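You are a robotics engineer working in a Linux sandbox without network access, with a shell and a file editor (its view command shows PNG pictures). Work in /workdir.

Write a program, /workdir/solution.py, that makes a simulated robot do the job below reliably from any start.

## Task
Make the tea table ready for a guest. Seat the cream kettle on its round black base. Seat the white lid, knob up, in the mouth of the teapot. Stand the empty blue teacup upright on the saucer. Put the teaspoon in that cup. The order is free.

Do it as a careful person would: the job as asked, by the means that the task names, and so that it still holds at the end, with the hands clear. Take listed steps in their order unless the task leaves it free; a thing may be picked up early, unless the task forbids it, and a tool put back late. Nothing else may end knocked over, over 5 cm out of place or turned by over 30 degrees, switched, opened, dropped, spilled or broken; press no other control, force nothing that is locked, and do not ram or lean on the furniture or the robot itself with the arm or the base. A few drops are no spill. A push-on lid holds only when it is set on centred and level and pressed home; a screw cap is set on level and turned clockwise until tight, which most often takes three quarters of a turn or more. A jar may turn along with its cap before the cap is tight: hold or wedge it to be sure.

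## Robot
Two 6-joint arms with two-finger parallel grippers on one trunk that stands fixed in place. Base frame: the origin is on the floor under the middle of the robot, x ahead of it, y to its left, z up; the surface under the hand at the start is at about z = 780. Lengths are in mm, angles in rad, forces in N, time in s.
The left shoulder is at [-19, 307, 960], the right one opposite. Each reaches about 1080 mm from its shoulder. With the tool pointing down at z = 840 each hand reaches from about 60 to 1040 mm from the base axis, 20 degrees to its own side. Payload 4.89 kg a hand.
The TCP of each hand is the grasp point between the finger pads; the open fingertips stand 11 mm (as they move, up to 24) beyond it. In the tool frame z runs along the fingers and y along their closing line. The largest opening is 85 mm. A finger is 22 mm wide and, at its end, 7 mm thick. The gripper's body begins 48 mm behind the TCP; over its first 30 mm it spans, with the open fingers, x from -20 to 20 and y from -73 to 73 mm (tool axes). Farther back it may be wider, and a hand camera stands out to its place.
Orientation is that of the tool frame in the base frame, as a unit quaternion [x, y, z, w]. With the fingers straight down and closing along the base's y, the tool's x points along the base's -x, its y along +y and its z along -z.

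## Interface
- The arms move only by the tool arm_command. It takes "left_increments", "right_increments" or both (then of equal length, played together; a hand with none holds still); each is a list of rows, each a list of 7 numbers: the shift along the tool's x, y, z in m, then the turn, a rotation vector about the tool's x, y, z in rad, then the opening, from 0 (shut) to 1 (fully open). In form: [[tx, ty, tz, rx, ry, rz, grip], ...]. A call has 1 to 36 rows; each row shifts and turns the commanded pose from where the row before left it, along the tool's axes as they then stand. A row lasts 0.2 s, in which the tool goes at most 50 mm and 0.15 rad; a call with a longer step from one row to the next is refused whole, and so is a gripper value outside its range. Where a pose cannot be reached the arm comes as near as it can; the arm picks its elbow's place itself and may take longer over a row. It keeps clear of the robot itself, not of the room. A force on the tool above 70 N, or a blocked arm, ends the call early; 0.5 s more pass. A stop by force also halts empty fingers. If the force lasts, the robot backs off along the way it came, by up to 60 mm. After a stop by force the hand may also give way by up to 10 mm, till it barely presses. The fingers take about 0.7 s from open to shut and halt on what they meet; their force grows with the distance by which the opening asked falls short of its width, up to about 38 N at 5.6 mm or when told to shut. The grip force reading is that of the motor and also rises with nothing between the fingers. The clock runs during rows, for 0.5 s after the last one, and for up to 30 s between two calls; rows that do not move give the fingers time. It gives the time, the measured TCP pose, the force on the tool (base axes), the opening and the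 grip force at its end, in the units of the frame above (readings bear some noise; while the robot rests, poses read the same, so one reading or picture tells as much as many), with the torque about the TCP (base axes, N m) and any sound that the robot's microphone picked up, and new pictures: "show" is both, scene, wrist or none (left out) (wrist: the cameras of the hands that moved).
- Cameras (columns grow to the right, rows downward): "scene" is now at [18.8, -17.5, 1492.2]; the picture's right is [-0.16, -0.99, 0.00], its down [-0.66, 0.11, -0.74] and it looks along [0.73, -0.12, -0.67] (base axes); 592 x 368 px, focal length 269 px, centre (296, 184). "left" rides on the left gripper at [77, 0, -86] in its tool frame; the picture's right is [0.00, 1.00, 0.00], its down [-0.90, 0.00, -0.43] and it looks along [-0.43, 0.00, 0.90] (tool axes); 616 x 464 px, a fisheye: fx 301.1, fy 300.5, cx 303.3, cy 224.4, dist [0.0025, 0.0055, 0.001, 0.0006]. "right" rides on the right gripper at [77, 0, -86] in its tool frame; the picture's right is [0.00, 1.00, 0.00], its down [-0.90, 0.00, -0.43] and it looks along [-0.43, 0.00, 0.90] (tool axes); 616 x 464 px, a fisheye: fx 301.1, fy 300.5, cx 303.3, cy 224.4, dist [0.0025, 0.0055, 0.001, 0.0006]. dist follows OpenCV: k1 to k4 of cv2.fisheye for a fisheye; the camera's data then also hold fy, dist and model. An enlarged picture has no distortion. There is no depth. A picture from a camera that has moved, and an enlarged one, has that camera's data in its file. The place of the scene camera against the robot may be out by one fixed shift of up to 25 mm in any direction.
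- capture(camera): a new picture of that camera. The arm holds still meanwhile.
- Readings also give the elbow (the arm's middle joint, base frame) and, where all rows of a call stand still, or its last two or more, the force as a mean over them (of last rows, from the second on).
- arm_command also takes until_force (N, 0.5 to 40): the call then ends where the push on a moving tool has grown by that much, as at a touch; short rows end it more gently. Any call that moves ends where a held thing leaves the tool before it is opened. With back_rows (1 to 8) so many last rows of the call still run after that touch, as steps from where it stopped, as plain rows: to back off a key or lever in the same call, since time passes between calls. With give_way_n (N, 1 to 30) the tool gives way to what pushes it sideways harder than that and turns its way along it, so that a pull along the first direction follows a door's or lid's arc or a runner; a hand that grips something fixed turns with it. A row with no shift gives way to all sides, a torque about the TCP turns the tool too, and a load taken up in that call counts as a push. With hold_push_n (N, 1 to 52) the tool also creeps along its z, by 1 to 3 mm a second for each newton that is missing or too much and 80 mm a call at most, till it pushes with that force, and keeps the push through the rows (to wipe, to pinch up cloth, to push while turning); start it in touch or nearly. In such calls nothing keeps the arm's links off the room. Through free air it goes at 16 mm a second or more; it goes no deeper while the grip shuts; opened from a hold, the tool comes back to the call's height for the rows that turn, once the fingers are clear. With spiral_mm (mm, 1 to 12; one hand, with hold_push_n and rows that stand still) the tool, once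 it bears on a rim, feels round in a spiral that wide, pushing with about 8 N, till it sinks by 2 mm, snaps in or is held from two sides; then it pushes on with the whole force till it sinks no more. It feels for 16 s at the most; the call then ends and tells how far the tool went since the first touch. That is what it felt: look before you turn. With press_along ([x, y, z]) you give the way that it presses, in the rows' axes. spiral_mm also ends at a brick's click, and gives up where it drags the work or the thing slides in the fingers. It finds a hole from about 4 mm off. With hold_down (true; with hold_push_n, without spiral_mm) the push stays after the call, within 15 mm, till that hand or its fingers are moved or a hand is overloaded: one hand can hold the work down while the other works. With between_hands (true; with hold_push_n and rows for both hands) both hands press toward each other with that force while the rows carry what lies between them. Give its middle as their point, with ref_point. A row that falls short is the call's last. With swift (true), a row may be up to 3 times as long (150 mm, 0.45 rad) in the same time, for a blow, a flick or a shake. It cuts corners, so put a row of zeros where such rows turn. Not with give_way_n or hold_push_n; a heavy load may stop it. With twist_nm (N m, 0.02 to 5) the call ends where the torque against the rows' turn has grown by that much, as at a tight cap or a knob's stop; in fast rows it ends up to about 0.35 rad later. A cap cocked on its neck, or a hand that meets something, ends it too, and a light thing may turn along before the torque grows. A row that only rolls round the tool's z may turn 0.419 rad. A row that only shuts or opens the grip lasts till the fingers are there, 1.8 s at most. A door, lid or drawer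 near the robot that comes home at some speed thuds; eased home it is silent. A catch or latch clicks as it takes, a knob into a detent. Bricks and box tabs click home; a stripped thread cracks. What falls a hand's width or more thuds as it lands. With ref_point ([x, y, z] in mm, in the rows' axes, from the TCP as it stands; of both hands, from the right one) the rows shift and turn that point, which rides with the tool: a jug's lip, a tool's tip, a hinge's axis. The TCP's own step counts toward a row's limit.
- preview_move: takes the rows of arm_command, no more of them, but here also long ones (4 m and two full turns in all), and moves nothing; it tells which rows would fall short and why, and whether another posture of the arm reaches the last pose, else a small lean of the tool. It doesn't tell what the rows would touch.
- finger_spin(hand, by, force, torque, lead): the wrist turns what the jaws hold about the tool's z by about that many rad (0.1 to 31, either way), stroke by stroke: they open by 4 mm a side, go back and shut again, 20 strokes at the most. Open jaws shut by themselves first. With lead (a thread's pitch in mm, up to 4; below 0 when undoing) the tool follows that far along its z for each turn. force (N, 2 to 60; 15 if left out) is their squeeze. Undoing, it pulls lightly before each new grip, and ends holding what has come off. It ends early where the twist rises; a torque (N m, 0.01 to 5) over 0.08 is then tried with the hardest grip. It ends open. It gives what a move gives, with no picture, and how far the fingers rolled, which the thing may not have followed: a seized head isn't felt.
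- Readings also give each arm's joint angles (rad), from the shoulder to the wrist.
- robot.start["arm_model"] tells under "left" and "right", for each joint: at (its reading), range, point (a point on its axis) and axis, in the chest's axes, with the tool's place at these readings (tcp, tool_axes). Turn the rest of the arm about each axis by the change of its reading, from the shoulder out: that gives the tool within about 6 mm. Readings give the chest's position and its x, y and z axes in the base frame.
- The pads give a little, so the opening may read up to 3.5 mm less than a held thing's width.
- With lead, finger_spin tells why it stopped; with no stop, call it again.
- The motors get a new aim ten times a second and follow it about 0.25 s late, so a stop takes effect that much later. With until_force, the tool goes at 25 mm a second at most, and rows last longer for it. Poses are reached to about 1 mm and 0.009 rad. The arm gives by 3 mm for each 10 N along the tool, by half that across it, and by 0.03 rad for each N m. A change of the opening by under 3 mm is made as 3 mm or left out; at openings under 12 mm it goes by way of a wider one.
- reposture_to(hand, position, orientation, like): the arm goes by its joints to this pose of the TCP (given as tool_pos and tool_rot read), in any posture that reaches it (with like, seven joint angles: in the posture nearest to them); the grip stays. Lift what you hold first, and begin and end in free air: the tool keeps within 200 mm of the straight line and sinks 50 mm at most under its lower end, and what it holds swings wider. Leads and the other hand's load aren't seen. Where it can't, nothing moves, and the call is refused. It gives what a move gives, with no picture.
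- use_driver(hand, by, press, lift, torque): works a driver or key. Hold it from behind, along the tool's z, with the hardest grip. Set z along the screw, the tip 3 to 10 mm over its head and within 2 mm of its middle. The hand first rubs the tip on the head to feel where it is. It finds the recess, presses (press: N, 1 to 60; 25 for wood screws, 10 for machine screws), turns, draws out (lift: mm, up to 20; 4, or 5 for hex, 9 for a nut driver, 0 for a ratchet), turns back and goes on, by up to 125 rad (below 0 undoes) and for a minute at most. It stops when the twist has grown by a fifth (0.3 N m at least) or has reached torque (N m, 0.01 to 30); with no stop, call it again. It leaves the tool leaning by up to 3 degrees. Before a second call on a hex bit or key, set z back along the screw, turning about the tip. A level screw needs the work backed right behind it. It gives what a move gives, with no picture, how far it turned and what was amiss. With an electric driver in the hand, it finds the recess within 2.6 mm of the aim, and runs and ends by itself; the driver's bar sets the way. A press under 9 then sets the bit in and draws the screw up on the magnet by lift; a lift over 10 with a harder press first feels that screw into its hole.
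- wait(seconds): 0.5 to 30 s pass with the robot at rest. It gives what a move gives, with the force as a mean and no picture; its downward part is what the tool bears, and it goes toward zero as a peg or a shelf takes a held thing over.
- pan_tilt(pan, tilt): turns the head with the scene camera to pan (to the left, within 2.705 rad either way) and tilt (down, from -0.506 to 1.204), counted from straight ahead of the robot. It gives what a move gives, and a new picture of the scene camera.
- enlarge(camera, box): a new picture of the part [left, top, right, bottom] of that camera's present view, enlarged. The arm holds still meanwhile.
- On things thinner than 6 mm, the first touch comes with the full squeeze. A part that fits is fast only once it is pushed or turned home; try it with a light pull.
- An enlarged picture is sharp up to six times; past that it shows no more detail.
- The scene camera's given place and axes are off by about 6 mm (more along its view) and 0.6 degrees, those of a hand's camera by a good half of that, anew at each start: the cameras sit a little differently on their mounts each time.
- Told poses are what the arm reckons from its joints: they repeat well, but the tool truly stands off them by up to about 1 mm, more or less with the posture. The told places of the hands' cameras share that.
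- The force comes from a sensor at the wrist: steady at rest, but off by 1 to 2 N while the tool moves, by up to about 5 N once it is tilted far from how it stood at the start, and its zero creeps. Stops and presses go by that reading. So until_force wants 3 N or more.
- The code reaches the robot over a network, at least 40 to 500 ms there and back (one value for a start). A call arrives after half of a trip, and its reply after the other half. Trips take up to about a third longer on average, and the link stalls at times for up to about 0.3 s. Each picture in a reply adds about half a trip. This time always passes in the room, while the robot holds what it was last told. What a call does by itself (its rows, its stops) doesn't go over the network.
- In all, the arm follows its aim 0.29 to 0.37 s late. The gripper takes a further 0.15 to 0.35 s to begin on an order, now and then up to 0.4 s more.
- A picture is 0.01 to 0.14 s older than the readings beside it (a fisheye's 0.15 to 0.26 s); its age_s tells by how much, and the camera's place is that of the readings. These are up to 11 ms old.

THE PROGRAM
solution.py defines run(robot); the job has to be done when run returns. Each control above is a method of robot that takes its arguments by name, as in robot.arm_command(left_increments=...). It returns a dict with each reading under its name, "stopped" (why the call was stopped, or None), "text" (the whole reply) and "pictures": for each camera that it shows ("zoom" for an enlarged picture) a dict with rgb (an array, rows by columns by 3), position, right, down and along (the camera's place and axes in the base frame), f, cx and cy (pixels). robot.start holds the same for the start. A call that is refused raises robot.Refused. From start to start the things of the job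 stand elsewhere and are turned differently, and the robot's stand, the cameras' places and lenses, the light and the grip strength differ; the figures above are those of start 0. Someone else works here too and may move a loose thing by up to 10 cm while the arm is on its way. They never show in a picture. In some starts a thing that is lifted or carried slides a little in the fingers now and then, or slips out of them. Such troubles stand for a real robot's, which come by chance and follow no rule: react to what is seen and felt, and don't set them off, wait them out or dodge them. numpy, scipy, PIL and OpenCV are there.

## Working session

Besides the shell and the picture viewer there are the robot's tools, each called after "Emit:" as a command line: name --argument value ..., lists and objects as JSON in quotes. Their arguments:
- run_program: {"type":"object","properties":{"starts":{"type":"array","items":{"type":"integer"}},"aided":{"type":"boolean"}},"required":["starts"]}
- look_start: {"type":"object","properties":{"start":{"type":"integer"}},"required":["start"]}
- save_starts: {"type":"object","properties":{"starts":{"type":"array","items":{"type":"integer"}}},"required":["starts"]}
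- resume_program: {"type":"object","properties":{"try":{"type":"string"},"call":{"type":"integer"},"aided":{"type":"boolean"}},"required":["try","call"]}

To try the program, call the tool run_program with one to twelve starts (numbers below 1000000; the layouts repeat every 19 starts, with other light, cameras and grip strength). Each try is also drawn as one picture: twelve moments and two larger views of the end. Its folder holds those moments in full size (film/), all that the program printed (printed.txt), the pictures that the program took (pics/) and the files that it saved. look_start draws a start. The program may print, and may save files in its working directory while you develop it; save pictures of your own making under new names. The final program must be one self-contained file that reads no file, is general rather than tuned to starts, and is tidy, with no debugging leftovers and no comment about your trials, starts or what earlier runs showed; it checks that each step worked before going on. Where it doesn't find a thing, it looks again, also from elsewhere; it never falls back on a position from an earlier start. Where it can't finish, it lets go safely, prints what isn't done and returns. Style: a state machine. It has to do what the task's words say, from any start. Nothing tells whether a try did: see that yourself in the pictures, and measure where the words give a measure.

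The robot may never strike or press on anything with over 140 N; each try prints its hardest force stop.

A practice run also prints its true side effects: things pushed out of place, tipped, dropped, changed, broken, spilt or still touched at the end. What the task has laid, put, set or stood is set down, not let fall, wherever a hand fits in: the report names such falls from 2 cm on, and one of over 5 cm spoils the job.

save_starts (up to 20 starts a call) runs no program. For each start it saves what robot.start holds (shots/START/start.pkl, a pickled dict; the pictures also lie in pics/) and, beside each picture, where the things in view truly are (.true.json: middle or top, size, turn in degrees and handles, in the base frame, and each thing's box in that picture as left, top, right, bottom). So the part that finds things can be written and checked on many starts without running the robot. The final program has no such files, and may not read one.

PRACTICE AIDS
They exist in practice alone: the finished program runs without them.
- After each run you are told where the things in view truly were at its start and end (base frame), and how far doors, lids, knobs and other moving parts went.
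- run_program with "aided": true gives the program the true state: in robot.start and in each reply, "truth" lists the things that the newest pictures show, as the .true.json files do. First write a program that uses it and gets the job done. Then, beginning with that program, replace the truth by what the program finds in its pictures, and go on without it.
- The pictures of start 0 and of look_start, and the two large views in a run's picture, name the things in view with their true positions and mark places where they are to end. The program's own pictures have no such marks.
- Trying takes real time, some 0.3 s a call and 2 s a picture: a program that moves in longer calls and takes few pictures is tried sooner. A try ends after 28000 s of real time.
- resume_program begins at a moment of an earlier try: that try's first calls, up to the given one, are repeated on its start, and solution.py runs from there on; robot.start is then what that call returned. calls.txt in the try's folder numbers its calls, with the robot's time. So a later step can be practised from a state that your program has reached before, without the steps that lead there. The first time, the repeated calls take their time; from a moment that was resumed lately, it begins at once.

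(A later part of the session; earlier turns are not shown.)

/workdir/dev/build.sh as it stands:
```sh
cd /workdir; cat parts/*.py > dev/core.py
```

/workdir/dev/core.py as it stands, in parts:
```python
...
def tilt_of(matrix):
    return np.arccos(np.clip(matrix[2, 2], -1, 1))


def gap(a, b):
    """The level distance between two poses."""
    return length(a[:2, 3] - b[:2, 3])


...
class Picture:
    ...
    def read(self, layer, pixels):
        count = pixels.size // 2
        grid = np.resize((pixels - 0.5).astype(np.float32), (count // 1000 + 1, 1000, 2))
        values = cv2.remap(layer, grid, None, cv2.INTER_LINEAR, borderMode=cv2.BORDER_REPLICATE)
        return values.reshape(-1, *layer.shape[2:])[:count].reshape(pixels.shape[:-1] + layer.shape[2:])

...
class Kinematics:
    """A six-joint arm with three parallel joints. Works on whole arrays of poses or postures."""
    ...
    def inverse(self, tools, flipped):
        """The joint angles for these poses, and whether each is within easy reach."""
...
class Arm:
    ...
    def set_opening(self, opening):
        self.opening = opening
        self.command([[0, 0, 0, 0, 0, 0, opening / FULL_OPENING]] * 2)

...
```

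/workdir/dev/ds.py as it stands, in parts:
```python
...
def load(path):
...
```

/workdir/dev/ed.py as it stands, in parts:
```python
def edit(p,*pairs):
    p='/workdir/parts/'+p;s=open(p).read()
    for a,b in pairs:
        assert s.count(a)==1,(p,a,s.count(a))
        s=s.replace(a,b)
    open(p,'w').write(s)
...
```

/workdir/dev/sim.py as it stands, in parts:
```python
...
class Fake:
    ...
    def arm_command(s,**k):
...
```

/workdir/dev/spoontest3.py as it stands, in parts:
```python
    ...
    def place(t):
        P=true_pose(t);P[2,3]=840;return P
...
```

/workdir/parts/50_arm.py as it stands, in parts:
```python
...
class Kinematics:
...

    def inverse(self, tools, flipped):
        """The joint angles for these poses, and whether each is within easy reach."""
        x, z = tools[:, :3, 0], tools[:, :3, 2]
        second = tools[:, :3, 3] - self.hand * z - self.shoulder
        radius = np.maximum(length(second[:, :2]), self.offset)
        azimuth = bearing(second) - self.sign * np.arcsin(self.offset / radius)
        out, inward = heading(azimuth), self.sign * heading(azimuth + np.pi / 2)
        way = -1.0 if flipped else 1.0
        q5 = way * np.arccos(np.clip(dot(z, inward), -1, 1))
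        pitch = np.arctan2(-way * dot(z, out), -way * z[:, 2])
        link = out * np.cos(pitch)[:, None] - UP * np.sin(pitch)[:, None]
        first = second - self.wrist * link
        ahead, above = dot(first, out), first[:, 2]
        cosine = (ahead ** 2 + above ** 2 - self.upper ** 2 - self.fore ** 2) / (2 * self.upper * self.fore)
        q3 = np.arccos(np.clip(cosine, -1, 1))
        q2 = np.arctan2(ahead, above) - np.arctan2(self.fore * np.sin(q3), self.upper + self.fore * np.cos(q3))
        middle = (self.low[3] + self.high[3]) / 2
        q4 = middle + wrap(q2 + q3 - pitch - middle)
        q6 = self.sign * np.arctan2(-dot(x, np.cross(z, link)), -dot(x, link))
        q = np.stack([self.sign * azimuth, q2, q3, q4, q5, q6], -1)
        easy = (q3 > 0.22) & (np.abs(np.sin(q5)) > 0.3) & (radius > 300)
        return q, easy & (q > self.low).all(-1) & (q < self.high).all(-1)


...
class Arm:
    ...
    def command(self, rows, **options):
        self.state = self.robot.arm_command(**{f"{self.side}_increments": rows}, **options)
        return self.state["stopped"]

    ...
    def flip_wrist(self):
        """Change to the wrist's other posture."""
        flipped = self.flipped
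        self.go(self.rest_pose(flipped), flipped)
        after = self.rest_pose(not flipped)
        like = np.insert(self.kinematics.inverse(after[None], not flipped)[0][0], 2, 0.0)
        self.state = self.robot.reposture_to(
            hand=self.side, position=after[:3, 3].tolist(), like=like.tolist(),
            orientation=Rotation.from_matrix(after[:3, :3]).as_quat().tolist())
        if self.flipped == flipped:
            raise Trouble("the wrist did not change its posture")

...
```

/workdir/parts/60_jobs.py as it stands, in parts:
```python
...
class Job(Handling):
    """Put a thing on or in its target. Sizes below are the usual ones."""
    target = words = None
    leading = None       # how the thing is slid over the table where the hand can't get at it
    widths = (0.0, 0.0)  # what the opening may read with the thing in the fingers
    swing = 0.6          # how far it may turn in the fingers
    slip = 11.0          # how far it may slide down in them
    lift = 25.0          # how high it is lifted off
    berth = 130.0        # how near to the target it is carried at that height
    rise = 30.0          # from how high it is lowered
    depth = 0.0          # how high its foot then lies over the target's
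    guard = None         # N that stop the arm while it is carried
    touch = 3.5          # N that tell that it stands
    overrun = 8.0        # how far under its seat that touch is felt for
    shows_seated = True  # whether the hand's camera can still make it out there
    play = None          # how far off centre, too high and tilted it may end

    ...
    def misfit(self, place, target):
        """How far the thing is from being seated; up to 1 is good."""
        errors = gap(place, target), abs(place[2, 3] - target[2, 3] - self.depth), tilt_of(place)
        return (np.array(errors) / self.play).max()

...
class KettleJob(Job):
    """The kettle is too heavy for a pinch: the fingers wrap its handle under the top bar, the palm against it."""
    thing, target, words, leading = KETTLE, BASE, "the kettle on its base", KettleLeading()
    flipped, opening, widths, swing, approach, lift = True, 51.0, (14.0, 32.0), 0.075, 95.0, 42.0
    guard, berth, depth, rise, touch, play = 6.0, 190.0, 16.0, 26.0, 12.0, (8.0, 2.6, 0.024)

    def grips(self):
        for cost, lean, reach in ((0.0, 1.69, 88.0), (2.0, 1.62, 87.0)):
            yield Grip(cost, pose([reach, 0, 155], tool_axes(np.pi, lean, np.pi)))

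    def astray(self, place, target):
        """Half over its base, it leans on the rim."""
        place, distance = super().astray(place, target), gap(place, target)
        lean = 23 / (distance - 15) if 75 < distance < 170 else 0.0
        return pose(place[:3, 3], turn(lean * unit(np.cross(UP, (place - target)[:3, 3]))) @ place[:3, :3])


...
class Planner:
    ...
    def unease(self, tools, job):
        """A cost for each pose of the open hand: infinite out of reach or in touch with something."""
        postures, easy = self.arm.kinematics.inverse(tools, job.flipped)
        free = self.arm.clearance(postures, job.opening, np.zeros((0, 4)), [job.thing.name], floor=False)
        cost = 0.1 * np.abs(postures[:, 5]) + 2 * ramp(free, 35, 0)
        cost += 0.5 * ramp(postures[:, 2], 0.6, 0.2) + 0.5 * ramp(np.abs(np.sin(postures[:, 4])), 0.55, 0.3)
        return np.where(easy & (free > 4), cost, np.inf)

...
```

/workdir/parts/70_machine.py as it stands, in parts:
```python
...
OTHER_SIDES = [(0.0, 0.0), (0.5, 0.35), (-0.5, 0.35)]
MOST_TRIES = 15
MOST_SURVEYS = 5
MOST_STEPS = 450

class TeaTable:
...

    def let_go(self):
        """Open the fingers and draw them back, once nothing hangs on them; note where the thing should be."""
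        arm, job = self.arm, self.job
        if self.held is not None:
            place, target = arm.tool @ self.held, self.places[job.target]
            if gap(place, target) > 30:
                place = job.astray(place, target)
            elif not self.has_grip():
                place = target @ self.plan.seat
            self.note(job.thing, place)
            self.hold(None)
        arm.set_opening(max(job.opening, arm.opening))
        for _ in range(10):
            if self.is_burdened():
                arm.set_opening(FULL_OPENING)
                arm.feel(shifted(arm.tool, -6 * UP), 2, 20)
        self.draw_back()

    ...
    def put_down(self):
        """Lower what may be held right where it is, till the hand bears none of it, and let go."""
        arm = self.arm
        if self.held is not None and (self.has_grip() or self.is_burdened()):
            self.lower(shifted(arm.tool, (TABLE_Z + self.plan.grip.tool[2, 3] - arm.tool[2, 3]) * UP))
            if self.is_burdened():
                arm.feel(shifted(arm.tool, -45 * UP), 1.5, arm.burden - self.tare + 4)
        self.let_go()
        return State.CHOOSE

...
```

View /tmp/v1.png

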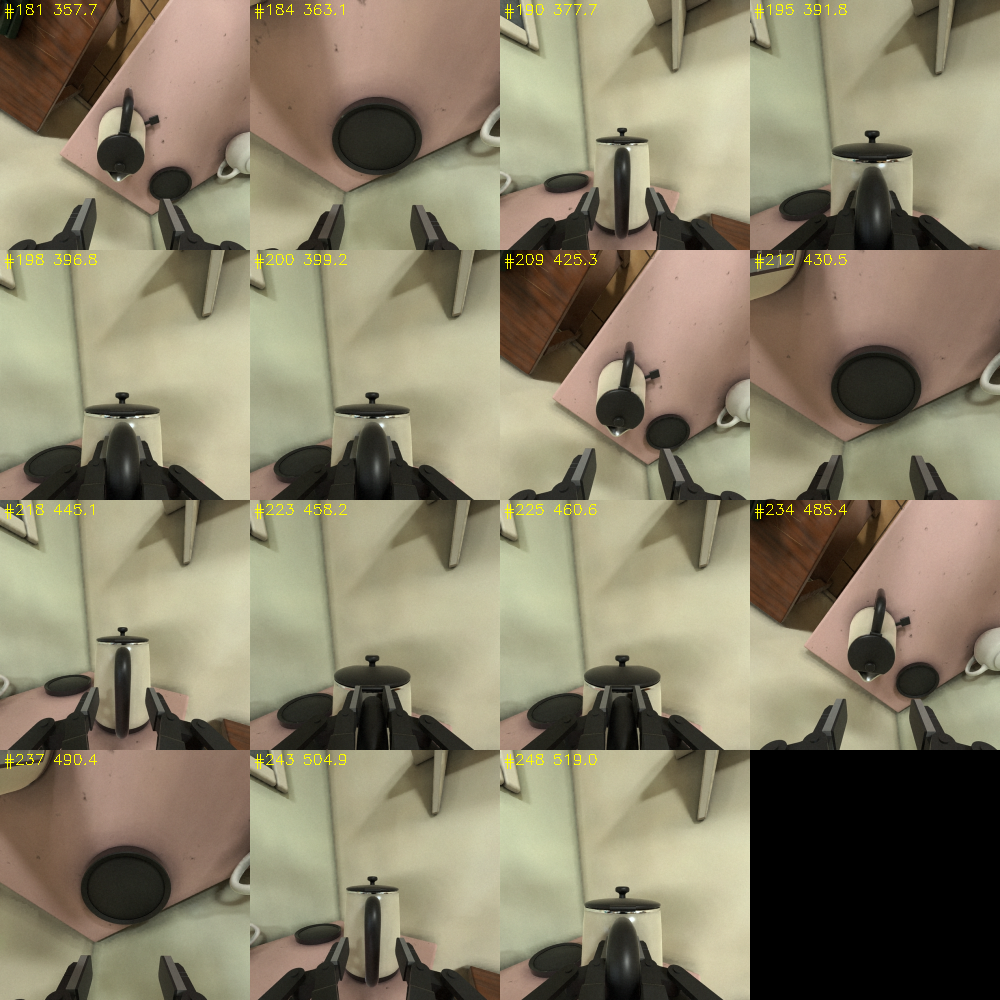

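```bash
cd /workdir && n=$(grep -n 'no clear way' runs/043_start337/log.txt | cut -d: -f1); sed -n "$((n-34)),$((n+50))p" runs/043_start337/log.txt | sed 's/^     / /; s/  */ /g' | cut -c1-170; echo ======; n=$(grep -n 'align: the kettle' runs/043_start335/log.txt | cut -d: -f1); sed -n "$((n-16)),$((n+30))p" runs/043_start335/log.txt | sed 's/^     / /; s/  */ /g' | cut -c1-170
```

```text
LOOK spoon #57 t=88
 find spoon 0.96 [766.4 37.7] z0.0 yaw-159 tilt0.0 TRUE [766.8 37.2] z0 yaw-159 tilt0
 fit spoon 0.99 [766.6 37.9] z0.0 yaw-159 tilt0.0 d[-0.3 -0.3 0. ] TRUE [766.8 37.2] z0 yaw-159 tilt0
 fit spoon 0.99 [766.4 37.7] z0.0 yaw-159 tilt0.0 d[ 0. -0. 0.] TRUE [766.8 37.2] z0 yaw-159 tilt0
 fit full cup 0.90 [595.5 72. ] z0.0 yaw0 tilt0.0 d[0.7 0.3 0. ] 
 find cup 0.88 [512.5 -64.9] z0.0 yaw-46 tilt0.0 TRUE [512.4 -65.1] z5 yaw-46 tilt0
 fit cup 0.92 [512.4 -65.5] z4.9 yaw-46 tilt0.0 d[-0.1 0. 0.2] TRUE [512.4 -65.1] z5 yaw-46 tilt0
 fit cup 0.91 [512.4 -65.5] z4.5 yaw-46 tilt0.0 d[-0.1 -0.6 4.5] TRUE [512.4 -65.1] z5 yaw-46 tilt0
 fit saucer 0.72 [514.4 -67.1] z0.0 yaw0 tilt0.0 d[-0. 0. 0.] TRUE [513. -66.] z0 yaw-110 tilt0
LEAD spoon #63 t=94
 #64 opening 0: w 0.0 ff 20 F [ 1.3 0.3 -0.4]->[ 1.2 0.4 -0.3] tool [ 548.7 -55.9 1091.5]
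 find spoon 0.87 [767.2 37.4] z0.0 yaw-158 tilt0.0 TRUE [766.8 37.2] z0 yaw-159 tilt0
 fit spoon 0.89 [767. 37.5] z0.0 yaw-158 tilt0.0 d[ 0.4 -0.5 0. ] TRUE [766.8 37.2] z0 yaw-159 tilt0
 fit spoon 0.89 [767. 37.5] z0.0 yaw-158 tilt0.0 d[-0.2 0. 0. ] TRUE [766.8 37.2] z0 yaw-159 tilt0
 #69 stopped: stopped in row 16 (right hand): [[0.6, -0.2, 1.1]]
CHOOSE spoon #71 t=120
LOOK spoon #71 t=120
 find spoon 0.87 [ 773.7 -123. ] z0.0 yaw-159 tilt0.0 TRUE [ 773.8 -122.8] z-1 yaw-159 tilt5
 fit spoon 0.91 [ 773.4 -123. ] z0.0 yaw-159 tilt0.0 d[-1.6 0.5 0. ] TRUE [ 773.8 -122.8] z-1 yaw-159 tilt5
 fit spoon 0.92 [ 773.7 -122.9] z0.0 yaw-159 tilt0.0 d[0.1 0. 0. ] TRUE [ 773.8 -122.8] z-1 yaw-159 tilt5
 fit lid 0.93 [ 846.8 -311. ] z0.0 yaw0 tilt0.0 d[1.1 0.8 0. ] TRUE [ 846. -312.] z0 yaw99 tilt0
 find cup 0.80 [512.9 -63.8] z0.0 yaw-47 tilt0.0 TRUE [512.4 -65.1] z5 yaw-46 tilt0
 fit cup 0.92 [512.4 -65.4] z5.3 yaw-46 tilt0.0 d[0. 0.1 0.4] TRUE [512.4 -65.1] z5 yaw-46 tilt0
 fit cup 0.91 [512.4 -65.3] z4.9 yaw-46 tilt0.0 d[-0.5 -1.5 4.9] TRUE [512.4 -65.1] z5 yaw-46 tilt0
 fit saucer 0.74 [514.3 -66.9] z0.0 yaw0 tilt0.0 d[-0.1 0.3 0. ] TRUE [513. -66.] z0 yaw-110 tilt0
APPROACH spoon #77 t=127
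 #78 opening 30: w 29.9 ff 0 F [ 1.3 -0.2 0.4]->[ 1.4 -0.7 -0.4] tool [ 548. -55.9 1091.4]
 find spoon 0.88 [ 772.7 -123. ] z0.0 yaw-159 tilt0.0 TRUE [ 773.8 -122.8] z-1 yaw-159 tilt5
 fit spoon 0.96 [ 772.9 -123. ] z0.0 yaw-159 tilt0.0 d[-0.9 -0.1 0. ] TRUE [ 773.8 -122.8] z-1 yaw-159 tilt5
 fit spoon 0.95 [ 772.8 -123. ] z0.0 yaw-159 tilt0.0 d[0.1 0. 0. ] TRUE [ 773.8 -122.8] z-1 yaw-159 tilt5
GRASP spoon #81 t=136
 #85 opening 0: w 7.6 ff 25 F [-0.5 0.3 0.1]->[0.2 0.3 0.5] tool [ 710.7 -147.6 865.7]
CARRY spoon #86 t=146
 loose spoon 0.93 [ 772.9 -122. ] z26.3 yaw-158 tilt0.2 d[-0.2 0.6 1.2] TRUE [ 773.5 -122. ] z23 yaw-158 tilt5
carry: no clear way to the cup
RECOVER spoon #88 t=147
 loose spoon 0.95 [ 772.8 -122. ] z26.9 yaw-158 tilt0.2 d[-0.2 -0. 0.6] TRUE [ 773.5 -122. ] z23 yaw-158 tilt5
PARK spoon #90 t=148
PUT_DOWN spoon #90 t=148
 #92 stopped: stopped in row 10 (right hand): [[0.7, -0.2, 0.7]]
 #93 opening 30: w 29.7 ff 0 F [ 0.7 -0.2 0.7]->[ 0.8 -0.1 0.4] tool [ 711.1 -147.5 865.6]
CHOOSE spoon #94 t=158
LOOK lid #94 t=158
 find lid 0.99 [ 846.3 -312. ] z0.0 yaw0 tilt0.0 TRUE [ 846. -312.] z0 yaw99 tilt0
 fit lid 1.00 [ 846.3 -311.9] z0.0 yaw0 tilt0.0 d[-0.5 -1. 0. ] TRUE [ 846. -312.] z0 yaw99 tilt0
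 fit lid 1.00 [ 846.3 -311.9] z0.0 yaw0 tilt0.0 d[0. 0. 0.] TRUE [ 846. -312.] z0 yaw99 tilt0
 find teapot 0.74 [909.2 -86.3] z0.0 yaw-45 tilt0.0 TRUE [909.1 -86.1] z0 yaw-45 tilt0
 fit teapot 0.81 [909.3 -86.3] z0.0 yaw-45 tilt0.0 d[-0. 0.4 0. ] TRUE [909.1 -86.1] z0 yaw-45 tilt0
 fit teapot 0.82 [909.3 -86.3] z0.0 yaw-45 tilt0.0 d[0. 0. 0.] TRUE [909.1 -86.1] z0 yaw-45 tilt0
 fit base 0.90 [1121.6 -327.3] z0.0 yaw0 tilt0.0 d[-0.6 0.8 0. ] TRUE [1123. -328.] z0 yaw-27 tilt0
 fit spoon 1.00 [ 773.5 -123.1] z0.0 yaw-159 tilt0.0 d[ 0.3 -0.3 0. ] TRUE [ 773.5 -122. ] z-1 yaw-158 tilt5
APPROACH lid #100 t=168
 #101 opening 44: w 44.4 ff 0 F [-0.2 -1.2 -0.4]->[-0.2 -1.5 -0.7] tool [ 815.1 -122.3 1220.3]
 find lid 0.95 [ 845.8 -311.9] z0.0 yaw0 tilt0.0 TRUE [ 846. -312.] z0 yaw99 tilt0
 fit lid 0.94 [ 845.8 -311.9] z0.0 yaw0 tilt0.0 d[-0.5 0. 0. ] TRUE [ 846. -312.] z0 yaw99 tilt0
 fit lid 0.95 [ 845.8 -311.9] z0.0 yaw0 tilt0.0 d[0. 0. 0.] TRUE [ 846. -312.] z0 yaw99 tilt0
GRASP lid #104 t=174
 #108 opening 0: w 0.0 ff 20 F [-0.3 -1.5 0.2]->[-0.1 -1.4 -0.4] tool [ 840.8 -312.1 890.3]
grasp: the fingers missed the lid
RECOVER lid #108 t=182
PUT_DOWN lid #108 t=182
 #109 opening 44: w 43.9 ff 0 F [-0.1 -1.4 -0.4]->[ 0.5 -1.2 -0.2] tool [ 840.8 -312.1 890.3]
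CHOOSE lid #110 t=187
LOOK lid #110 t=187
 find lid 0.93 [ 892.4 -224.8] z0.0 yaw0 tilt0.0 TRUE [ 893. -225.] z0 yaw97 tilt0
 fit lid 0.05 [ 845.2 -309.5] z0.0 yaw0 tilt0.0 d[-0.6 2.4 0. ] TRUE [ 893. -225.] z0 yaw97 tilt0
 fit lid 0.93 [ 892.4 -224.8] z0.0 yaw0 tilt0.0 d[ 0. -0. 0.] TRUE [ 893. -225.] z0 yaw97 tilt0
 find teapot 0.73 [909.2 -86.1] z0.0 yaw-45 tilt0.0 TRUE [909.1 -86.1] z0 yaw-45 tilt0
 fit teapot 0.85 [909.2 -86.1] z0.0 yaw-45 tilt0.0 d[-0.1 0.2 0. ] TRUE [909.1 -86.1] z0 yaw-45 tilt0
 fit teapot 0.85 [909.2 -86.1] z0.0 yaw-45 tilt0.0 d[0. 0. 0.] TRUE [909.1 -86.1] z0 yaw-45 tilt0
 fit base 0.94 [1121.2 -327. ] z0.0 yaw0 tilt0.0 d[-0.4 0.4 0. ] TRUE [1123. -328.] z0 yaw-27 tilt0
 fit spoon 0.94 [ 773.4 -123.1] z0.0 yaw-159 tilt0.0 d[-0.1 -0.1 0. ] TRUE [ 773.5 -122. ] z-1 yaw-158 tilt5
APPROACH lid #116 t=193
 #117 opening 44: w 43.9 ff 0 F [ 0. -1.7 -1.1]->[ 0. -1.7 -0.9] tool [ 814. -122. 1220.2]
 find lid 0.91 [ 892.3 -224.6] z0.0 yaw0 tilt0.0 TRUE [ 893. -225.] z0 yaw97 tilt0
 fit lid 0.91 [ 892.3 -224.6] z0.0 yaw0 tilt0.0 d[-0.1 0.2 0. ] TRUE [ 893. -225.] z0 yaw97 tilt0
 fit lid 0.91 [ 892.3 -224.5] z0.0 yaw0 tilt0.0 d[-0. 0. 0.] TRUE [ 893. -225.] z0 yaw97 tilt0
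GRASP lid #120 t=199
 #123 opening 0: w 19.6 ff 25 F [-0.6 -0.5 -1.6]->[-1. -0.5 -1.5] tool [ 887.8 -227.1 890.5]
CARRY lid #124 t=208
 loose lid 0.90 [ 892.8 -224.6] z24.1 yaw0 tilt0.2 d[ 0.1 -0.4 -0.3] TRUE [ 893. -225.] z25 yaw97 tilt0
LIFT_OVER lid #126 t=209
ALIGN lid #127 t=212
 loose lid 0.91 [908.9 -86.5] z133.7 yaw-0 tilt0.4 d[-0.2 0. -0.2] TRUE [909. -87.] z134 yaw97 tilt0
 fit teapot 0.78 [909.5 -86.4] z0.0 yaw-45 tilt0.0 d[ 0.3 -0.2 0. ] TRUE [909.1 -86.1] z0 yaw-45 tilt0
======
 find base 0.94 [1016.1 -351.1] z0.0 yaw0 tilt0.0 TRUE [1018. -351.] z0 yaw117 tilt0
 fit base 0.94 [1016.1 -351.1] z0.0 yaw0 tilt0.0 d[ 0.1 -0. 0. ] TRUE [1018. -351.] z0 yaw117 tilt0
 fit base 0.94 [1016.1 -351.1] z0.0 yaw0 tilt0.0 d[-0. 0. 0.] TRUE [1018. -351.] z0 yaw117 tilt0
APPROACH kettle #151 t=279
 #152 opening 51: w 51.3 ff 0 F [0. 0.3 0.8]->[0. 0.2 1. ] tool [ 950. -355.6 1108.3]
 find kettle 0.16 [ 996.8 -633.9] z0.0 yaw143 tilt0.0 TRUE [ 916.8 -581.1] z0 yaw145 tilt0
 fit kettle 0.59 [ 916.5 -582.9] z0.0 yaw145 tilt0.0 d[ 1. -1.7 0. ] TRUE [ 916.8 -581.1] z0 yaw145 tilt0
GRASP kettle #157 t=293
 #160 opening 0: w 23.2 ff 31 F [0.1 0.8 2.3]->[0.1 1.3 2.3] tool [ 844.5 -531.8 994.9]
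CARRY kettle #161 t=306
 loose kettle 0.91 [ 915.8 -583.6] z40.2 yaw145 tilt0.1 d[ 0.6 -0.1 -2. ] TRUE [ 916.8 -582.1] z42 yaw145 tilt0
CARRY kettle #164 t=315
 loose kettle 0.92 [ 849.6 -447.4] z39.7 yaw145 tilt0.4 d[ 0.1 -0.5 -0.2] TRUE [ 849.8 -446.1] z42 yaw145 tilt0
LIFT_OVER kettle #166 t=316
ALIGN kettle #167 t=324
 loose kettle 0.90 [ 999.1 -346.9] z29.7 yaw165 tilt7.9 d[-17. 4.9 -12.2] TRUE(nose down) [ 999.9 -345.8] z33 yaw165 tilt7.4
align: the kettle has slid in the fingers
RECOVER kettle #169 t=325
 loose kettle 0.90 [ 998.6 -346.7] z29.6 yaw165 tilt8.1 d[-0.9 0.2 -0.3] TRUE(nose down) [ 999.9 -345.8] z33 yaw165 tilt7.4
PUT_DOWN kettle #171 t=327
 #175 stopped: stopped in row 8 (right hand): [[-1.6, 2.1, 0.0]]
 #176 opening 51: w 51.6 ff 0 F [-1.6 2.1 0. ]->[0.8 0.6 1.2] tool [ 931.1 -328.3 1005.6]
CHOOSE kettle #177 t=343
LOOK kettle #177 t=343
 find kettle 0.44 [1030.3 -352.1] z0.0 yaw164 tilt0.0 TRUE [1020.6 -350.6] z16 yaw166 tilt0
 fit kettle 0.35 [ 999.3 -350.7] z-2.4 yaw167 tilt0.0 d[-0.1 -3.7 0.3] TRUE [1020.6 -350.6] z16 yaw166 tilt0
 loose kettle 0.80 [1019.5 -350.3] z12.6 yaw166 tilt0.3 d[20.1 -3.3 15.3] TRUE [1020.6 -350.6] z16 yaw166 tilt0
 fit kettle 0.79 [1020.1 -350.4] z13.2 yaw165 tilt0.0 d[-10.2 1.7 13.2] TRUE [1020.6 -350.6] z16 yaw166 tilt0
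 find base 0.05 [ 985.9 -315. ] z0.0 yaw0 tilt0.0 TRUE [1018. -351.] z0 yaw117 tilt0
APPROACH kettle #185 t=360
 #186 opening 51: w 51.6 ff 0 F [-0.3 0.9 1.1]->[-0.1 0.9 1.3] tool [ 949.7 -355.6 1107.5]
 find kettle 0.38 [1140.5 -411.8] z0.0 yaw156 tilt0.0 TRUE [1020.6 -350.6] z16 yaw166 tilt0
 fit kettle 0.88 [1020.4 -351.6] z12.7 yaw166 tilt0.0 d[ 0.8 -1.3 0.1] TRUE [1020.6 -350.6] z16 yaw166 tilt0
GRASP kettle #191 t=374
 #195 opening 0: w 23.5 ff 23 F [0.4 1. 0.5]->[3.1 1.5 0.8] tool [ 935.5 -329.3 1006.8]
CARRY kettle #196 t=388
 loose kettle 0.87 [1020.8 -352.6] z56.5 yaw166 tilt0.7 d[ 0.8 -0.1 1.9] TRUE(nose down) [1018.2 -350.3] z59 yaw166 tilt0.8
LIFT_OVER kettle #198 t=390
ALIGN kettle #199 t=391
 loose kettle 0.87 [1014.8 -350.8] z41.8 yaw165 tilt0.4 d[-0.3 -0.5 -0. ] TRUE [1016.4 -349.2] z45 yaw165 tilt0
SET_DOWN kettle #202 t=394
 #206 stopped: stopped in row 16 (right hand): [[1.0, 1.4, -2.6]]
 loose kettle 0.89 [1017.2 -351.2] z13.3 yaw165 tilt0.3 d[0.3 0.2 0.1] TRUE [1017.4 -350.2] z15 yaw165 tilt0
RELEASE kettle #208 t=404
 #209 opening 51: w 51.3 ff 0 F [-0.3 1.8 -4.7]->[1.2 1.6 1.5] tool [ 931.7 -328.1 1005.7]
CHECK kettle #210 t=412
 fit kettle 0.82 [1015.5 -350.5] z13.9 yaw166 tilt0.0 d[-1.7 0.7 0.6] TRUE [1016.6 -350.6] z16 yaw166 tilt0
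```

```bash
cd /workdir && for f in runs/*/log.txt; do grep -A1 -E '^(CHECK) kettle' $f | grep -E 'fit kettle' | grep 'z16 ' | sed -E 's/.*\] z([-0-9.]+) yaw.* d\[.*/\1/' ; done | sort -n | tr '\n' ' '; echo; for f in runs/*/log.txt; do grep -A1 -E '^(CHECK) lid' $f | grep -E 'fit lid' | grep -E 'z1(09|10) ' | sed -E 's/.*\] z([-0-9.]+) yaw.* d\[.*/\1/' ; done | sort -n | tr '\n' ' '; echo; cat > /tmp/t.py <<'E'
import sys,pickle; sys.path.insert(0,'/workdir/dev')
from core import *
import glob
st=pickle.load(open(sorted(glob.glob('/workdir/shots/*/start.pkl'))[0],'rb'))
k=Kinematics(st,'right');print(k.low,k.high)
L=pickle.load(open('/workdir/runs/043_start337/log.pkl','rb'))
for p in L['pics']:
    if 80<=p['n']<=90: print(p['n'],np.round(k.inverse(p['tool'][None],False)[0],3),k.inverse(p['tool'][None],False)[1])
E
python /tmp/t.py; grep -n -E '^[A-Z_]+ spoon' runs/043_start337/log.txt | tr '\n' ';'
```

```text
13.9 14.1 14.3 14.3 14.5 14.5 14.6 14.7 14.7 14.7 14.7 14.8 14.8 14.8 14.8 14.8 14.8 14.9 14.9 14.9 14.9 14.9 14.9 15.0 15.0 15.0 15.0 15.0 15.0 15.0 15.0 15.1 15.1 15.1 15.1 15.2 15.2 15.3 15.3 15.4 15.4 15.4 15.4 15.4 15.5 15.5 15.5 15.5 15.5 15.5 15.6 15.6 15.6 15.7 15.7 15.8 15.9 15.9 16.3 16.3 17.1 
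106.5 107.0 107.2 107.3 107.3 107.3 107.3 107.4 107.5 107.6 107.6 107.6 107.6 107.7 107.7 107.7 107.7 107.8 107.8 107.9 107.9 107.9 107.9 107.9 108.0 108.1 108.1 108.2 108.2 108.3 108.3 108.3 108.3 108.3 108.4 108.5 108.5 108.5 108.5 108.6 108.6 108.6 108.7 108.7 108.7 108.7 108.7 108.7 108.7 108.7 108.8 108.8 108.8 108.9 109.0 109.0 109.0 109.0 109.1 109.4 
[-2.88706 -1.57806  0.11491 -1.07192 -2.88706 -2.97433] [2.88706 1.87477 2.78234 4.68475 2.88706 2.97433]
81 [[0.207 0.574 1.392 1.968 1.575 2.978]] [False]
88 [[0.208 0.609 1.429 2.038 1.575 2.98 ]] [False]
90 [[0.208 0.61  1.428 2.038 1.575 2.98 ]] [False]
53:LOOK spoon #57 t=88;62:LEAD spoon #63 t=94;68:CHOOSE spoon #71 t=120;69:LOOK spoon #71 t=120;78:APPROACH spoon #77 t=127;83:GRASP spoon #81 t=136;85:CARRY spoon #86 t=146;88:RECOVER spoon #88 t=147;90:PARK spoon #90 t=148;91:PUT_DOWN spoon #90 t=148;94:CHOOSE spoon #94 t=158;200:LOOK spoon #197 t=365;208:APPROACH spoon #205 t=380;213:GRASP spoon #209 t=390;215:CARRY spoon #214 t=399;217:CARRY spoon #217 t=403;219:LIFT_OVER spoon #219 t=404;220:ALIGN spoon #220 t=407;223:SET_DOWN spoon #223 t=410;224:RELEASE spoon #226 t=418;226:CHECK spoon #228 t=423;230:CHOOSE spoon #231 t=430;
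```

```bash
cd /workdir && cat dev/ed.py && PYTHONPATH=dev python - <<'E'
import re
def sub(f,a,b):
    s=open(f).read(); assert s.count(a)==1,(f,a,s.count(a)); open(f,'w').write(s.replace(a,b))
sub('parts/50_arm.py','''    def inverse(self, tools, flipped):
        """The joint angles for these poses, and whether each is within easy reach."""''','''    def inverse(self, tools, flipped, spare=0.0):
        """The joint angles for these poses, and whether each is within easy reach with that angle to spare."""''')
sub('parts/50_arm.py','''        easy = (q3 > 0.22) & (np.abs(np.sin(q5)) > 0.3) & (radius > 300)
        return q, easy & (q > self.low).all(-1) & (q < self.high).all(-1)''','''        easy = (q3 > 0.22 + spare) & (np.abs(np.sin(q5)) > 0.3 + spare) & (radius > 300)
        return q, easy & (q > self.low + spare).all(-1) & (q < self.high - spare).all(-1)''')
sub('parts/60_jobs.py','postures, easy = self.arm.kinematics.inverse(tools, job.flipped)','postures, easy = self.arm.kinematics.inverse(tools, job.flipped, 0.03)')
sub('parts/60_jobs.py','''        errors = gap(place, target), abs(place[2, 3] - target[2, 3] - self.depth), tilt_of(place)
''','''        too_high = place[2, 3] - target[2, 3] - self.depth
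        errors = gap(place, target), max(too_high, -too_high - 2), tilt_of(place)
''')
sub('parts/70_machine.py','MOST_TRIES = 15','MOST_TRIES = 24')
sub('parts/70_machine.py','MOST_STEPS = 450','MOST_STEPS = 700')
E
sh dev/build.sh; awk '{print $1,$2,$4}' runs/041_start335/calls.txt | sed -n '192,240p' | tr '\n' ';' | sed 's/arm_command/A/g; s/enlarge/E/g; s/wait/w/g; s/reposture_to/REPOST/g'
cat > solution.py <<'E'
def run(robot):
    print(robot.start["text"][:900])
E
```

```text
def edit(p,*pairs):
    p='/workdir/parts/'+p;s=open(p).read()
    for a,b in pairs:
        assert s.count(a)==1,(p,a,s.count(a))
        s=s.replace(a,b)
    open(p,'w').write(s)
def between(p,a,b,new):
    p='/workdir/parts/'+p;s=open(p).read()
    assert s.count(a)==1,(p,a,s.count(a));i=s.index(a);j=s.index(b,i+1) if b else len(s)
    open(p,'w').write(s[:i]+new+s[j:])
192 354.7 w;193 354.8 E;194 361.1 A;195 362.1 A;196 363.2 A;197 365.0 A;198 367.9 A;199 369.0 w;200 369.2 E;201 371.1 w;202 371.3 E;203 374.0 A;204 376.3 A;205 378.6 A;206 383.4 A;207 386.3 A;208 391.6 REPOST;209 394.4 A;210 395.6 w;211 395.7 E;212 399.2 A;213 400.3 w;214 400.4 E;215 401.9 A;216 405.0 A;217 410.0 REPOST;218 413.3 A;219 414.4 w;220 414.6 E;221 420.9 A;222 421.9 A;223 423.0 A;224 424.8 A;225 427.7 A;226 428.9 w;227 429.0 E;228 430.9 w;229 431.0 E;230 434.0 A;231 436.1 A;232 437.3 A;233 438.9 A;234 440.2 A;235 444.8 A;236 447.6 A;237 452.7 REPOST;238 455.6 A;239 456.8 w;240 457.0 E;
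```

Emit:
resume_program --try "041_start335" --call 233

```text
start 335: the program ran to its end; ended at 439 s after 0 calls; force stops 1, the hardest at 70 N; side effects: none; picture: runs/044_start335/film.png
truly, at the start (base frame, mm): kettle middle [904.0, -597.0, 938.0], turned 45.0 degrees; kettle base middle [1018.0, -351.0, 851.0], turned 117.0 degrees; teapot lid middle [776.0, -509.0, 860.0], turned 144.0 degrees; teapot middle [889.0, -37.0, 899.0], turned 129.0 degrees; floral teacup middle [598.0, -346.0, 868.0], turned -54.0 degrees; floral saucer middle [486.0, -202.0, 849.0], turned 122.0 degrees; teaspoon middle [834.0, -237.0, 847.0], turned -133.0 degrees; floral teacup middle [511.0, -12.0, 868.0], turned 45.0 degrees; Q key middle [419.0, -654.0, 841.0], slid to -0.0 (shut 0.0, open 6.0); A key middle [397.0, -644.0, 833.0], slid to -0.0 (shut 0.0, open 6.0); Z key middle [375.0, -633.0, 825.0], slid to -0.0 (shut 0.0, open 6.0); milk jug middle [617.0, 65.0, 890.0], turned 45.0 degrees; W key middle [404.0, -669.0, 841.0], slid to -0.0 (shut 0.0, open 6.0); S key middle [382.0, -658.0, 833.0], slid to -0.0 (shut 0.0, open 6.0); X key middle [360.0, -648.0, 825.0], slid to -0.0 (shut 0.0, open 6.0); E key middle [389.0, -684.0, 841.0], slid to -0.0 (shut 0.0, open 6.0)
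truly, at the end (base frame, mm): kettle middle [869.0, -549.0, 938.0], turned 146.0 degrees; kettle base middle [1018.0, -351.0, 851.0], turned 117.0 degrees; teapot lid middle [887.0, -34.0, 969.0], turned 158.0 degrees; teapot middle [889.0, -37.0, 899.0], turned 129.0 degrees; floral teacup middle [493.0, -210.0, 873.0], turned -46.0 degrees; floral saucer middle [486.0, -202.0, 849.0], turned 122.0 degrees; teaspoon middle [508.0, -178.0, 896.0], turned -133.0 degrees; kettle lid middle [892.0, -565.0, 1039.0], turned to -0.0 degrees (shut 0.0, open 82.0); kettle switch middle [904.0, -455.0, 862.0], turned to 0.0 degrees (shut 0.0, open 14.0); milk jug middle [617.0, 65.0, 890.0], turned 45.0 degrees; floral teacup middle [511.0, -12.0, 868.0], turned 45.0 degrees
truly, parts that move: Q key slides from 0 (shut) to 6 (open) mm: -0 at the start, -0 to -0 on the way, -0 at the end; A key slides from 0 (shut) to 6 (open) mm: -0 at the start, -0 to -0 on the way, -0 at the end; Z key slides from 0 (shut) to 6 (open) mm: -0 at the start, -0 to -0 on the way, -0 at the end; W key slides from 0 (shut) to 6 (open) mm: -0 at the start, -0 to -0 on the way, -0 at the end; S key slides from 0 (shut) to 6 (open) mm: -0 at the start, -0 to -0 on the way, -0 at the end; X key slides from 0 (shut) to 6 (open) mm: -0 at the start, -0 to -0 on the way, -0 at the end; E key slides from 0 (shut) to 6 (open) mm: -0 at the start, -0 to -0 on the way, -0 at the end; kettle lid turns from 0 (shut) to 82 (open) degrees: -0 at the start, -0 to -0 on the way, -0 at the end
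time_s: 438.9
left_tool_pos: [399.6, 249.9, 1199.8]
left_tool_rot: [0.0, 1.0, 0.0, 0.0]
left_contact_force: [0.4, -0.3, -0.3]
left_mean force: [0.14, -0.09, -0.18]
left_torque: [0.07, 0.06, 0.01]
left_width: 85.3
left_finger_force: 0.0
left_joint angles: [0.103, -0.307, 0.0, 1.681, 1.374, 1.571, 0.103]
left_elbow: [-69.0, 426.0, 1364.9]
right_tool_pos: [827.2, -520.9, 1027.1]
right_tool_rot: [0.632, -0.198, 0.717, 0.219]
right_contact_force: [0.7, 1.1, 2.2]
right_mean force: [1.02, 1.04, 2.13]
right_torque: [0.17, 0.26, -0.13]
right_width: 68.4
right_finger_force: 0.0
right_joint angles: [-0.176, 0.546, 0.0, 1.642, 0.754, -1.99, -0.049]
right_elbow: [279.0, -451.9, 1323.0]
right joints allow a turn about the tool's z of: [2.967, -2.967]
chest position: [-0.1, -0.1, 959.7]
chest axes: [[1.0, 0.0, 0.0], [0.0, 1.0, 0.0], [0.0, 0.0, 1.0]]
head pan, tilt: [-0.325, 0.862]
stops so far: 1, the
```

```bash
cd /workdir && cat > solution.py <<'E'
def run(robot):
    s = robot.start
    print(s["stopped"], [s["right_" + k] for k in ("tool_pos", "contact_force", "torque", "width", "finger_force")], s["text"].split("stops so far")[-1][:200])
    print([t for t in s.get("truth", []) if t["name"] == "kettle"])
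    r = robot.capture(camera="right"); robot.capture(camera="scene")
    print([t for t in r.get("truth", []) if t["name"] == "kettle"])
E
```

```text
(no output)
```

Emit:
resume_program --try "041_start335" --call 231 --aided true

```text
start 335: the program ran to its end; ended at 437 s after 2 calls; force stops 0; side effects: kettle is still touched; picture: runs/045_start335/film.png
truly, at the start (base frame, mm): kettle middle [904.0, -597.0, 938.0], turned 45.0 degrees; kettle base middle [1018.0, -351.0, 851.0], turned 117.0 degrees; teapot lid middle [776.0, -509.0, 860.0], turned 144.0 degrees; teapot middle [889.0, -37.0, 899.0], turned 129.0 degrees; floral teacup middle [598.0, -346.0, 868.0], turned -54.0 degrees; floral saucer middle [486.0, -202.0, 849.0], turned 122.0 degrees; teaspoon middle [834.0, -237.0, 847.0], turned -133.0 degrees; floral teacup middle [511.0, -12.0, 868.0], turned 45.0 degrees; Q key middle [419.0, -654.0, 841.0], slid to -0.0 (shut 0.0, open 6.0); A key middle [397.0, -644.0, 833.0], slid to -0.0 (shut 0.0, open 6.0); Z key middle [375.0, -633.0, 825.0], slid to -0.0 (shut 0.0, open 6.0); milk jug middle [617.0, 65.0, 890.0], turned 45.0 degrees; W key middle [404.0, -669.0, 841.0], slid to -0.0 (shut 0.0, open 6.0); S key middle [382.0, -658.0, 833.0], slid to -0.0 (shut 0.0, open 6.0); X key middle [360.0, -648.0, 825.0], slid to -0.0 (shut 0.0, open 6.0); E key middle [389.0, -684.0, 841.0], slid to -0.0 (shut 0.0, open 6.0)
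truly, at the end (base frame, mm): kettle middle [874.0, -551.0, 943.0], turned 146.0 degrees; kettle base middle [1018.0, -351.0, 851.0], turned 117.0 degrees; teapot lid middle [887.0, -34.0, 969.0], turned 158.0 degrees; teapot middle [889.0, -37.0, 899.0], turned 129.0 degrees; floral teacup middle [493.0, -210.0, 873.0], turned -46.0 degrees; floral saucer middle [486.0, -202.0, 849.0], turned 122.0 degrees; teaspoon middle [508.0, -178.0, 896.0], turned -133.0 degrees; kettle lid middle [902.0, -569.0, 1043.0], turned to -0.0 degrees (shut 0.0, open 82.0); kettle switch middle [905.0, -456.0, 868.0], turned to 0.0 degrees (shut 0.0, open 14.0); milk jug middle [617.0, 65.0, 890.0], turned 45.0 degrees; floral teacup middle [511.0, -12.0, 868.0], turned 45.0 degrees
truly, parts that move: Q key slides from 0 (shut) to 6 (open) mm: -0 at the start, -0 to -0 on the way, -0 at the end; A key slides from 0 (shut) to 6 (open) mm: -0 at the start, -0 to -0 on the way, -0 at the end; Z key slides from 0 (shut) to 6 (open) mm: -0 at the start, -0 to -0 on the way, -0 at the end; W key slides from 0 (shut) to 6 (open) mm: -0 at the start, -0 to -0 on the way, -0 at the end; S key slides from 0 (shut) to 6 (open) mm: -0 at the start, -0 to -0 on the way, -0 at the end; X key slides from 0 (shut) to 6 (open) mm: -0 at the start, -0 to -0 on the way, -0 at the end; E key slides from 0 (shut) to 6 (open) mm: -0 at the start, -0 to -0 on the way, -0 at the end; kettle lid turns from 0 (shut) to 82 (open) degrees: -0 at the start, -0 to -0 on the way, -0 at the end
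None [[831.8, -522.7, 1025.5], [-1.9, 3.3, -0.8], [0.13, 0.2, -0.18], 51.3, 0.0] time_s: 436.1
left_tool_pos: [399.6, 250.0, 1199.7]
left_tool_rot: [0.0, 1.0, 0.0, 0.0]
left_contact_force: [0.2, -0.2, -0.2]
left_mean force: [0.07, -0.43, -0.2]
left_torque: [0.06, 0.03, 0.02]
left_
[{'name': 'kettle', 'centre': [874.0, -551.0, 943.0], 'size': [219.0, 156.0, 196.0], 'yaw': 146.0, 'tilt': 3, 'foot_top_z': [839.0, 1048.0], 'handles': [[798.0, -499.0, 964.0]]}]
[{'name': 'kettle', 'centre': [874.0, -551.0, 943.0], 'size': [219.0, 156.0, 196.0], 'yaw': 146.0, 'tilt': 3, 'foot_top_z': [839.0, 1048.0], 'handles': [[798.0, -499.0, 964.0]]}]
```

```bash
cd /workdir && PYTHONPATH=dev python - <<'E'
from ed import *
edit('60_jobs.py',('''    lift = 25.0          # how high it is lifted off
''','''    freeing = 0.0        # how much wider they open after that, lest it stay wedged between them
    lift = 25.0          # how high it is lifted off
'''),
('''    guard, berth, depth, rise, touch, play = 6.0, 190.0, 16.0, 26.0, 12.0, (8.0, 2.6, 0.024)''',
 '''    freeing, guard, berth, depth, rise, touch, play = 34.0, 6.0, 190.0, 16.0, 26.0, 12.0, (8.0, 2.6, 0.024)'''))
edit('70_machine.py',('    def let_go(self):','    def let_go(self, wider=0.0):'),
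('arm.set_opening(max(job.opening, arm.opening))','arm.set_opening(max(job.opening + wider, arm.opening))'),
('''arm.burden - self.tare + 4)
        self.let_go()''','''arm.burden - self.tare + 4)
        self.let_go(self.job.freeing)'''))
E
sh dev/build.sh; cat > solution.py <<'E'
def run(robot):
    def say(s):
        print(s["stopped"], [s["right_" + k] for k in ("tool_pos", "contact_force", "width")])
        r = robot.capture(camera="right")
        print([(t["centre"], t["tilt"]) for t in r.get("truth", []) if t["name"] == "kettle"])
    say(robot.arm_command(right_increments=[[0, 0, 0, 0, 0, 0, 1]] * 2))
    say(robot.arm_command(right_increments=[[0, 0, -0.005, 0, 0, 0, 1]] * 19, until_force=8))
E
(OMP_NUM_THREADS=1 timeout 1500 python dev/sim.py 0 19 > /tmp/sim.txt 2>&1 &)
```

```text
(no output)
```

Emit:
resume_program --try "041_start335" --call 230 --aided true

```text
start 335: the program ran to its end; ended at 438 s after 4 calls; force stops 1, the hardest at 70 N; side effects: none; picture: runs/046_start335/film.png
truly, at the start (base frame, mm): kettle middle [904.0, -597.0, 938.0], turned 45.0 degrees; kettle base middle [1018.0, -351.0, 851.0], turned 117.0 degrees; teapot lid middle [776.0, -509.0, 860.0], turned 144.0 degrees; teapot middle [889.0, -37.0, 899.0], turned 129.0 degrees; floral teacup middle [598.0, -346.0, 868.0], turned -54.0 degrees; floral saucer middle [486.0, -202.0, 849.0], turned 122.0 degrees; teaspoon middle [834.0, -237.0, 847.0], turned -133.0 degrees; floral teacup middle [511.0, -12.0, 868.0], turned 45.0 degrees; Q key middle [419.0, -654.0, 841.0], slid to -0.0 (shut 0.0, open 6.0); A key middle [397.0, -644.0, 833.0], slid to -0.0 (shut 0.0, open 6.0); Z key middle [375.0, -633.0, 825.0], slid to -0.0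 (shut 0.0, open 6.0); milk jug middle [617.0, 65.0, 890.0], turned 45.0 degrees; W key middle [404.0, -669.0, 841.0], slid to -0.0 (shut 0.0, open 6.0); S key middle [382.0, -658.0, 833.0], slid to -0.0 (shut 0.0, open 6.0); X key middle [360.0, -648.0, 825.0], slid to -0.0 (shut 0.0, open 6.0); E key middle [389.0, -684.0, 841.0], slid to -0.0 (shut 0.0, open 6.0)
truly, at the end (base frame, mm): kettle middle [870.0, -549.0, 938.0], turned 146.0 degrees; kettle base middle [1018.0, -351.0, 851.0], turned 117.0 degrees; teapot lid middle [887.0, -34.0, 969.0], turned 158.0 degrees; teapot middle [889.0, -37.0, 899.0], turned 129.0 degrees; floral teacup middle [493.0, -210.0, 873.0], turned -46.0 degrees; floral saucer middle [486.0, -202.0, 849.0], turned 122.0 degrees; teaspoon middle [508.0, -178.0, 896.0], turned -133.0 degrees; kettle lid middle [893.0, -565.0, 1039.0], turned to -0.0 degrees (shut 0.0, open 82.0); kettle switch middle [904.0, -456.0, 862.0], turned to 0.0 degrees (shut 0.0, open 14.0); milk jug middle [617.0, 65.0, 890.0], turned 45.0 degrees; floral teacup middle [511.0, -12.0, 868.0], turned 45.0 degrees
truly, parts that move: Q key slides from 0 (shut) to 6 (open) mm: -0 at the start, -0 to -0 on the way, -0 at the end; A key slides from 0 (shut) to 6 (open) mm: -0 at the start, -0 to -0 on the way, -0 at the end; Z key slides from 0 (shut) to 6 (open) mm: -0 at the start, -0 to -0 on the way, -0 at the end; W key slides from 0 (shut) to 6 (open) mm: -0 at the start, -0 to -0 on the way, -0 at the end; S key slides from 0 (shut) to 6 (open) mm: -0 at the start, -0 to -0 on the way, -0 at the end; X key slides from 0 (shut) to 6 (open) mm: -0 at the start, -0 to -0 on the way, -0 at the end; E key slides from 0 (shut) to 6 (open) mm: -0 at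 the start, -0 to -0 on the way, -0 at the end; kettle lid turns from 0 (shut) to 82 (open) degrees: -0 at the start, -0 to -0 on the way, -0 at the end
None [[832.2, -522.6, 1025.5], [-2.7, 3.5, -0.3], 84.7]
[([874.0, -551.0, 943.0], 3)]
stopped in row 4 (right hand): the force on the tool passed its limit at 70 N (the readings are from after the stop); the commanded pose is now the measured one [[828.4, -520.1, 1027.1], [-0.1, 0.9, 1.7], 84.7]
[([870.0, -549.0, 938.0], 0)]
```

```bash
cd /workdir && cat > solution.py <<'E'
def run(robot):
    def say(s):
        r = robot.capture(camera="right")
        print((s["stopped"] or "")[:90], [s["right_" + k] for k in ("tool_pos", "contact_force", "torque")], [(t["centre"], t["foot_top_z"]) for t in r.get("truth", []) if t["name"] == "kettle"])
    say(robot.arm_command(right_increments=[[0, 0, 0, 0, 0, 0, .6]] * 2))
    robot.enlarge(camera="scene", box=[300, 40, 480, 160])
    for i in range(10):
        say(robot.arm_command(right_increments=[[0, 0, -0.0015, 0, 0, 0, .6]] * 1, until_force=8))
E
```

```text
(no output)
```

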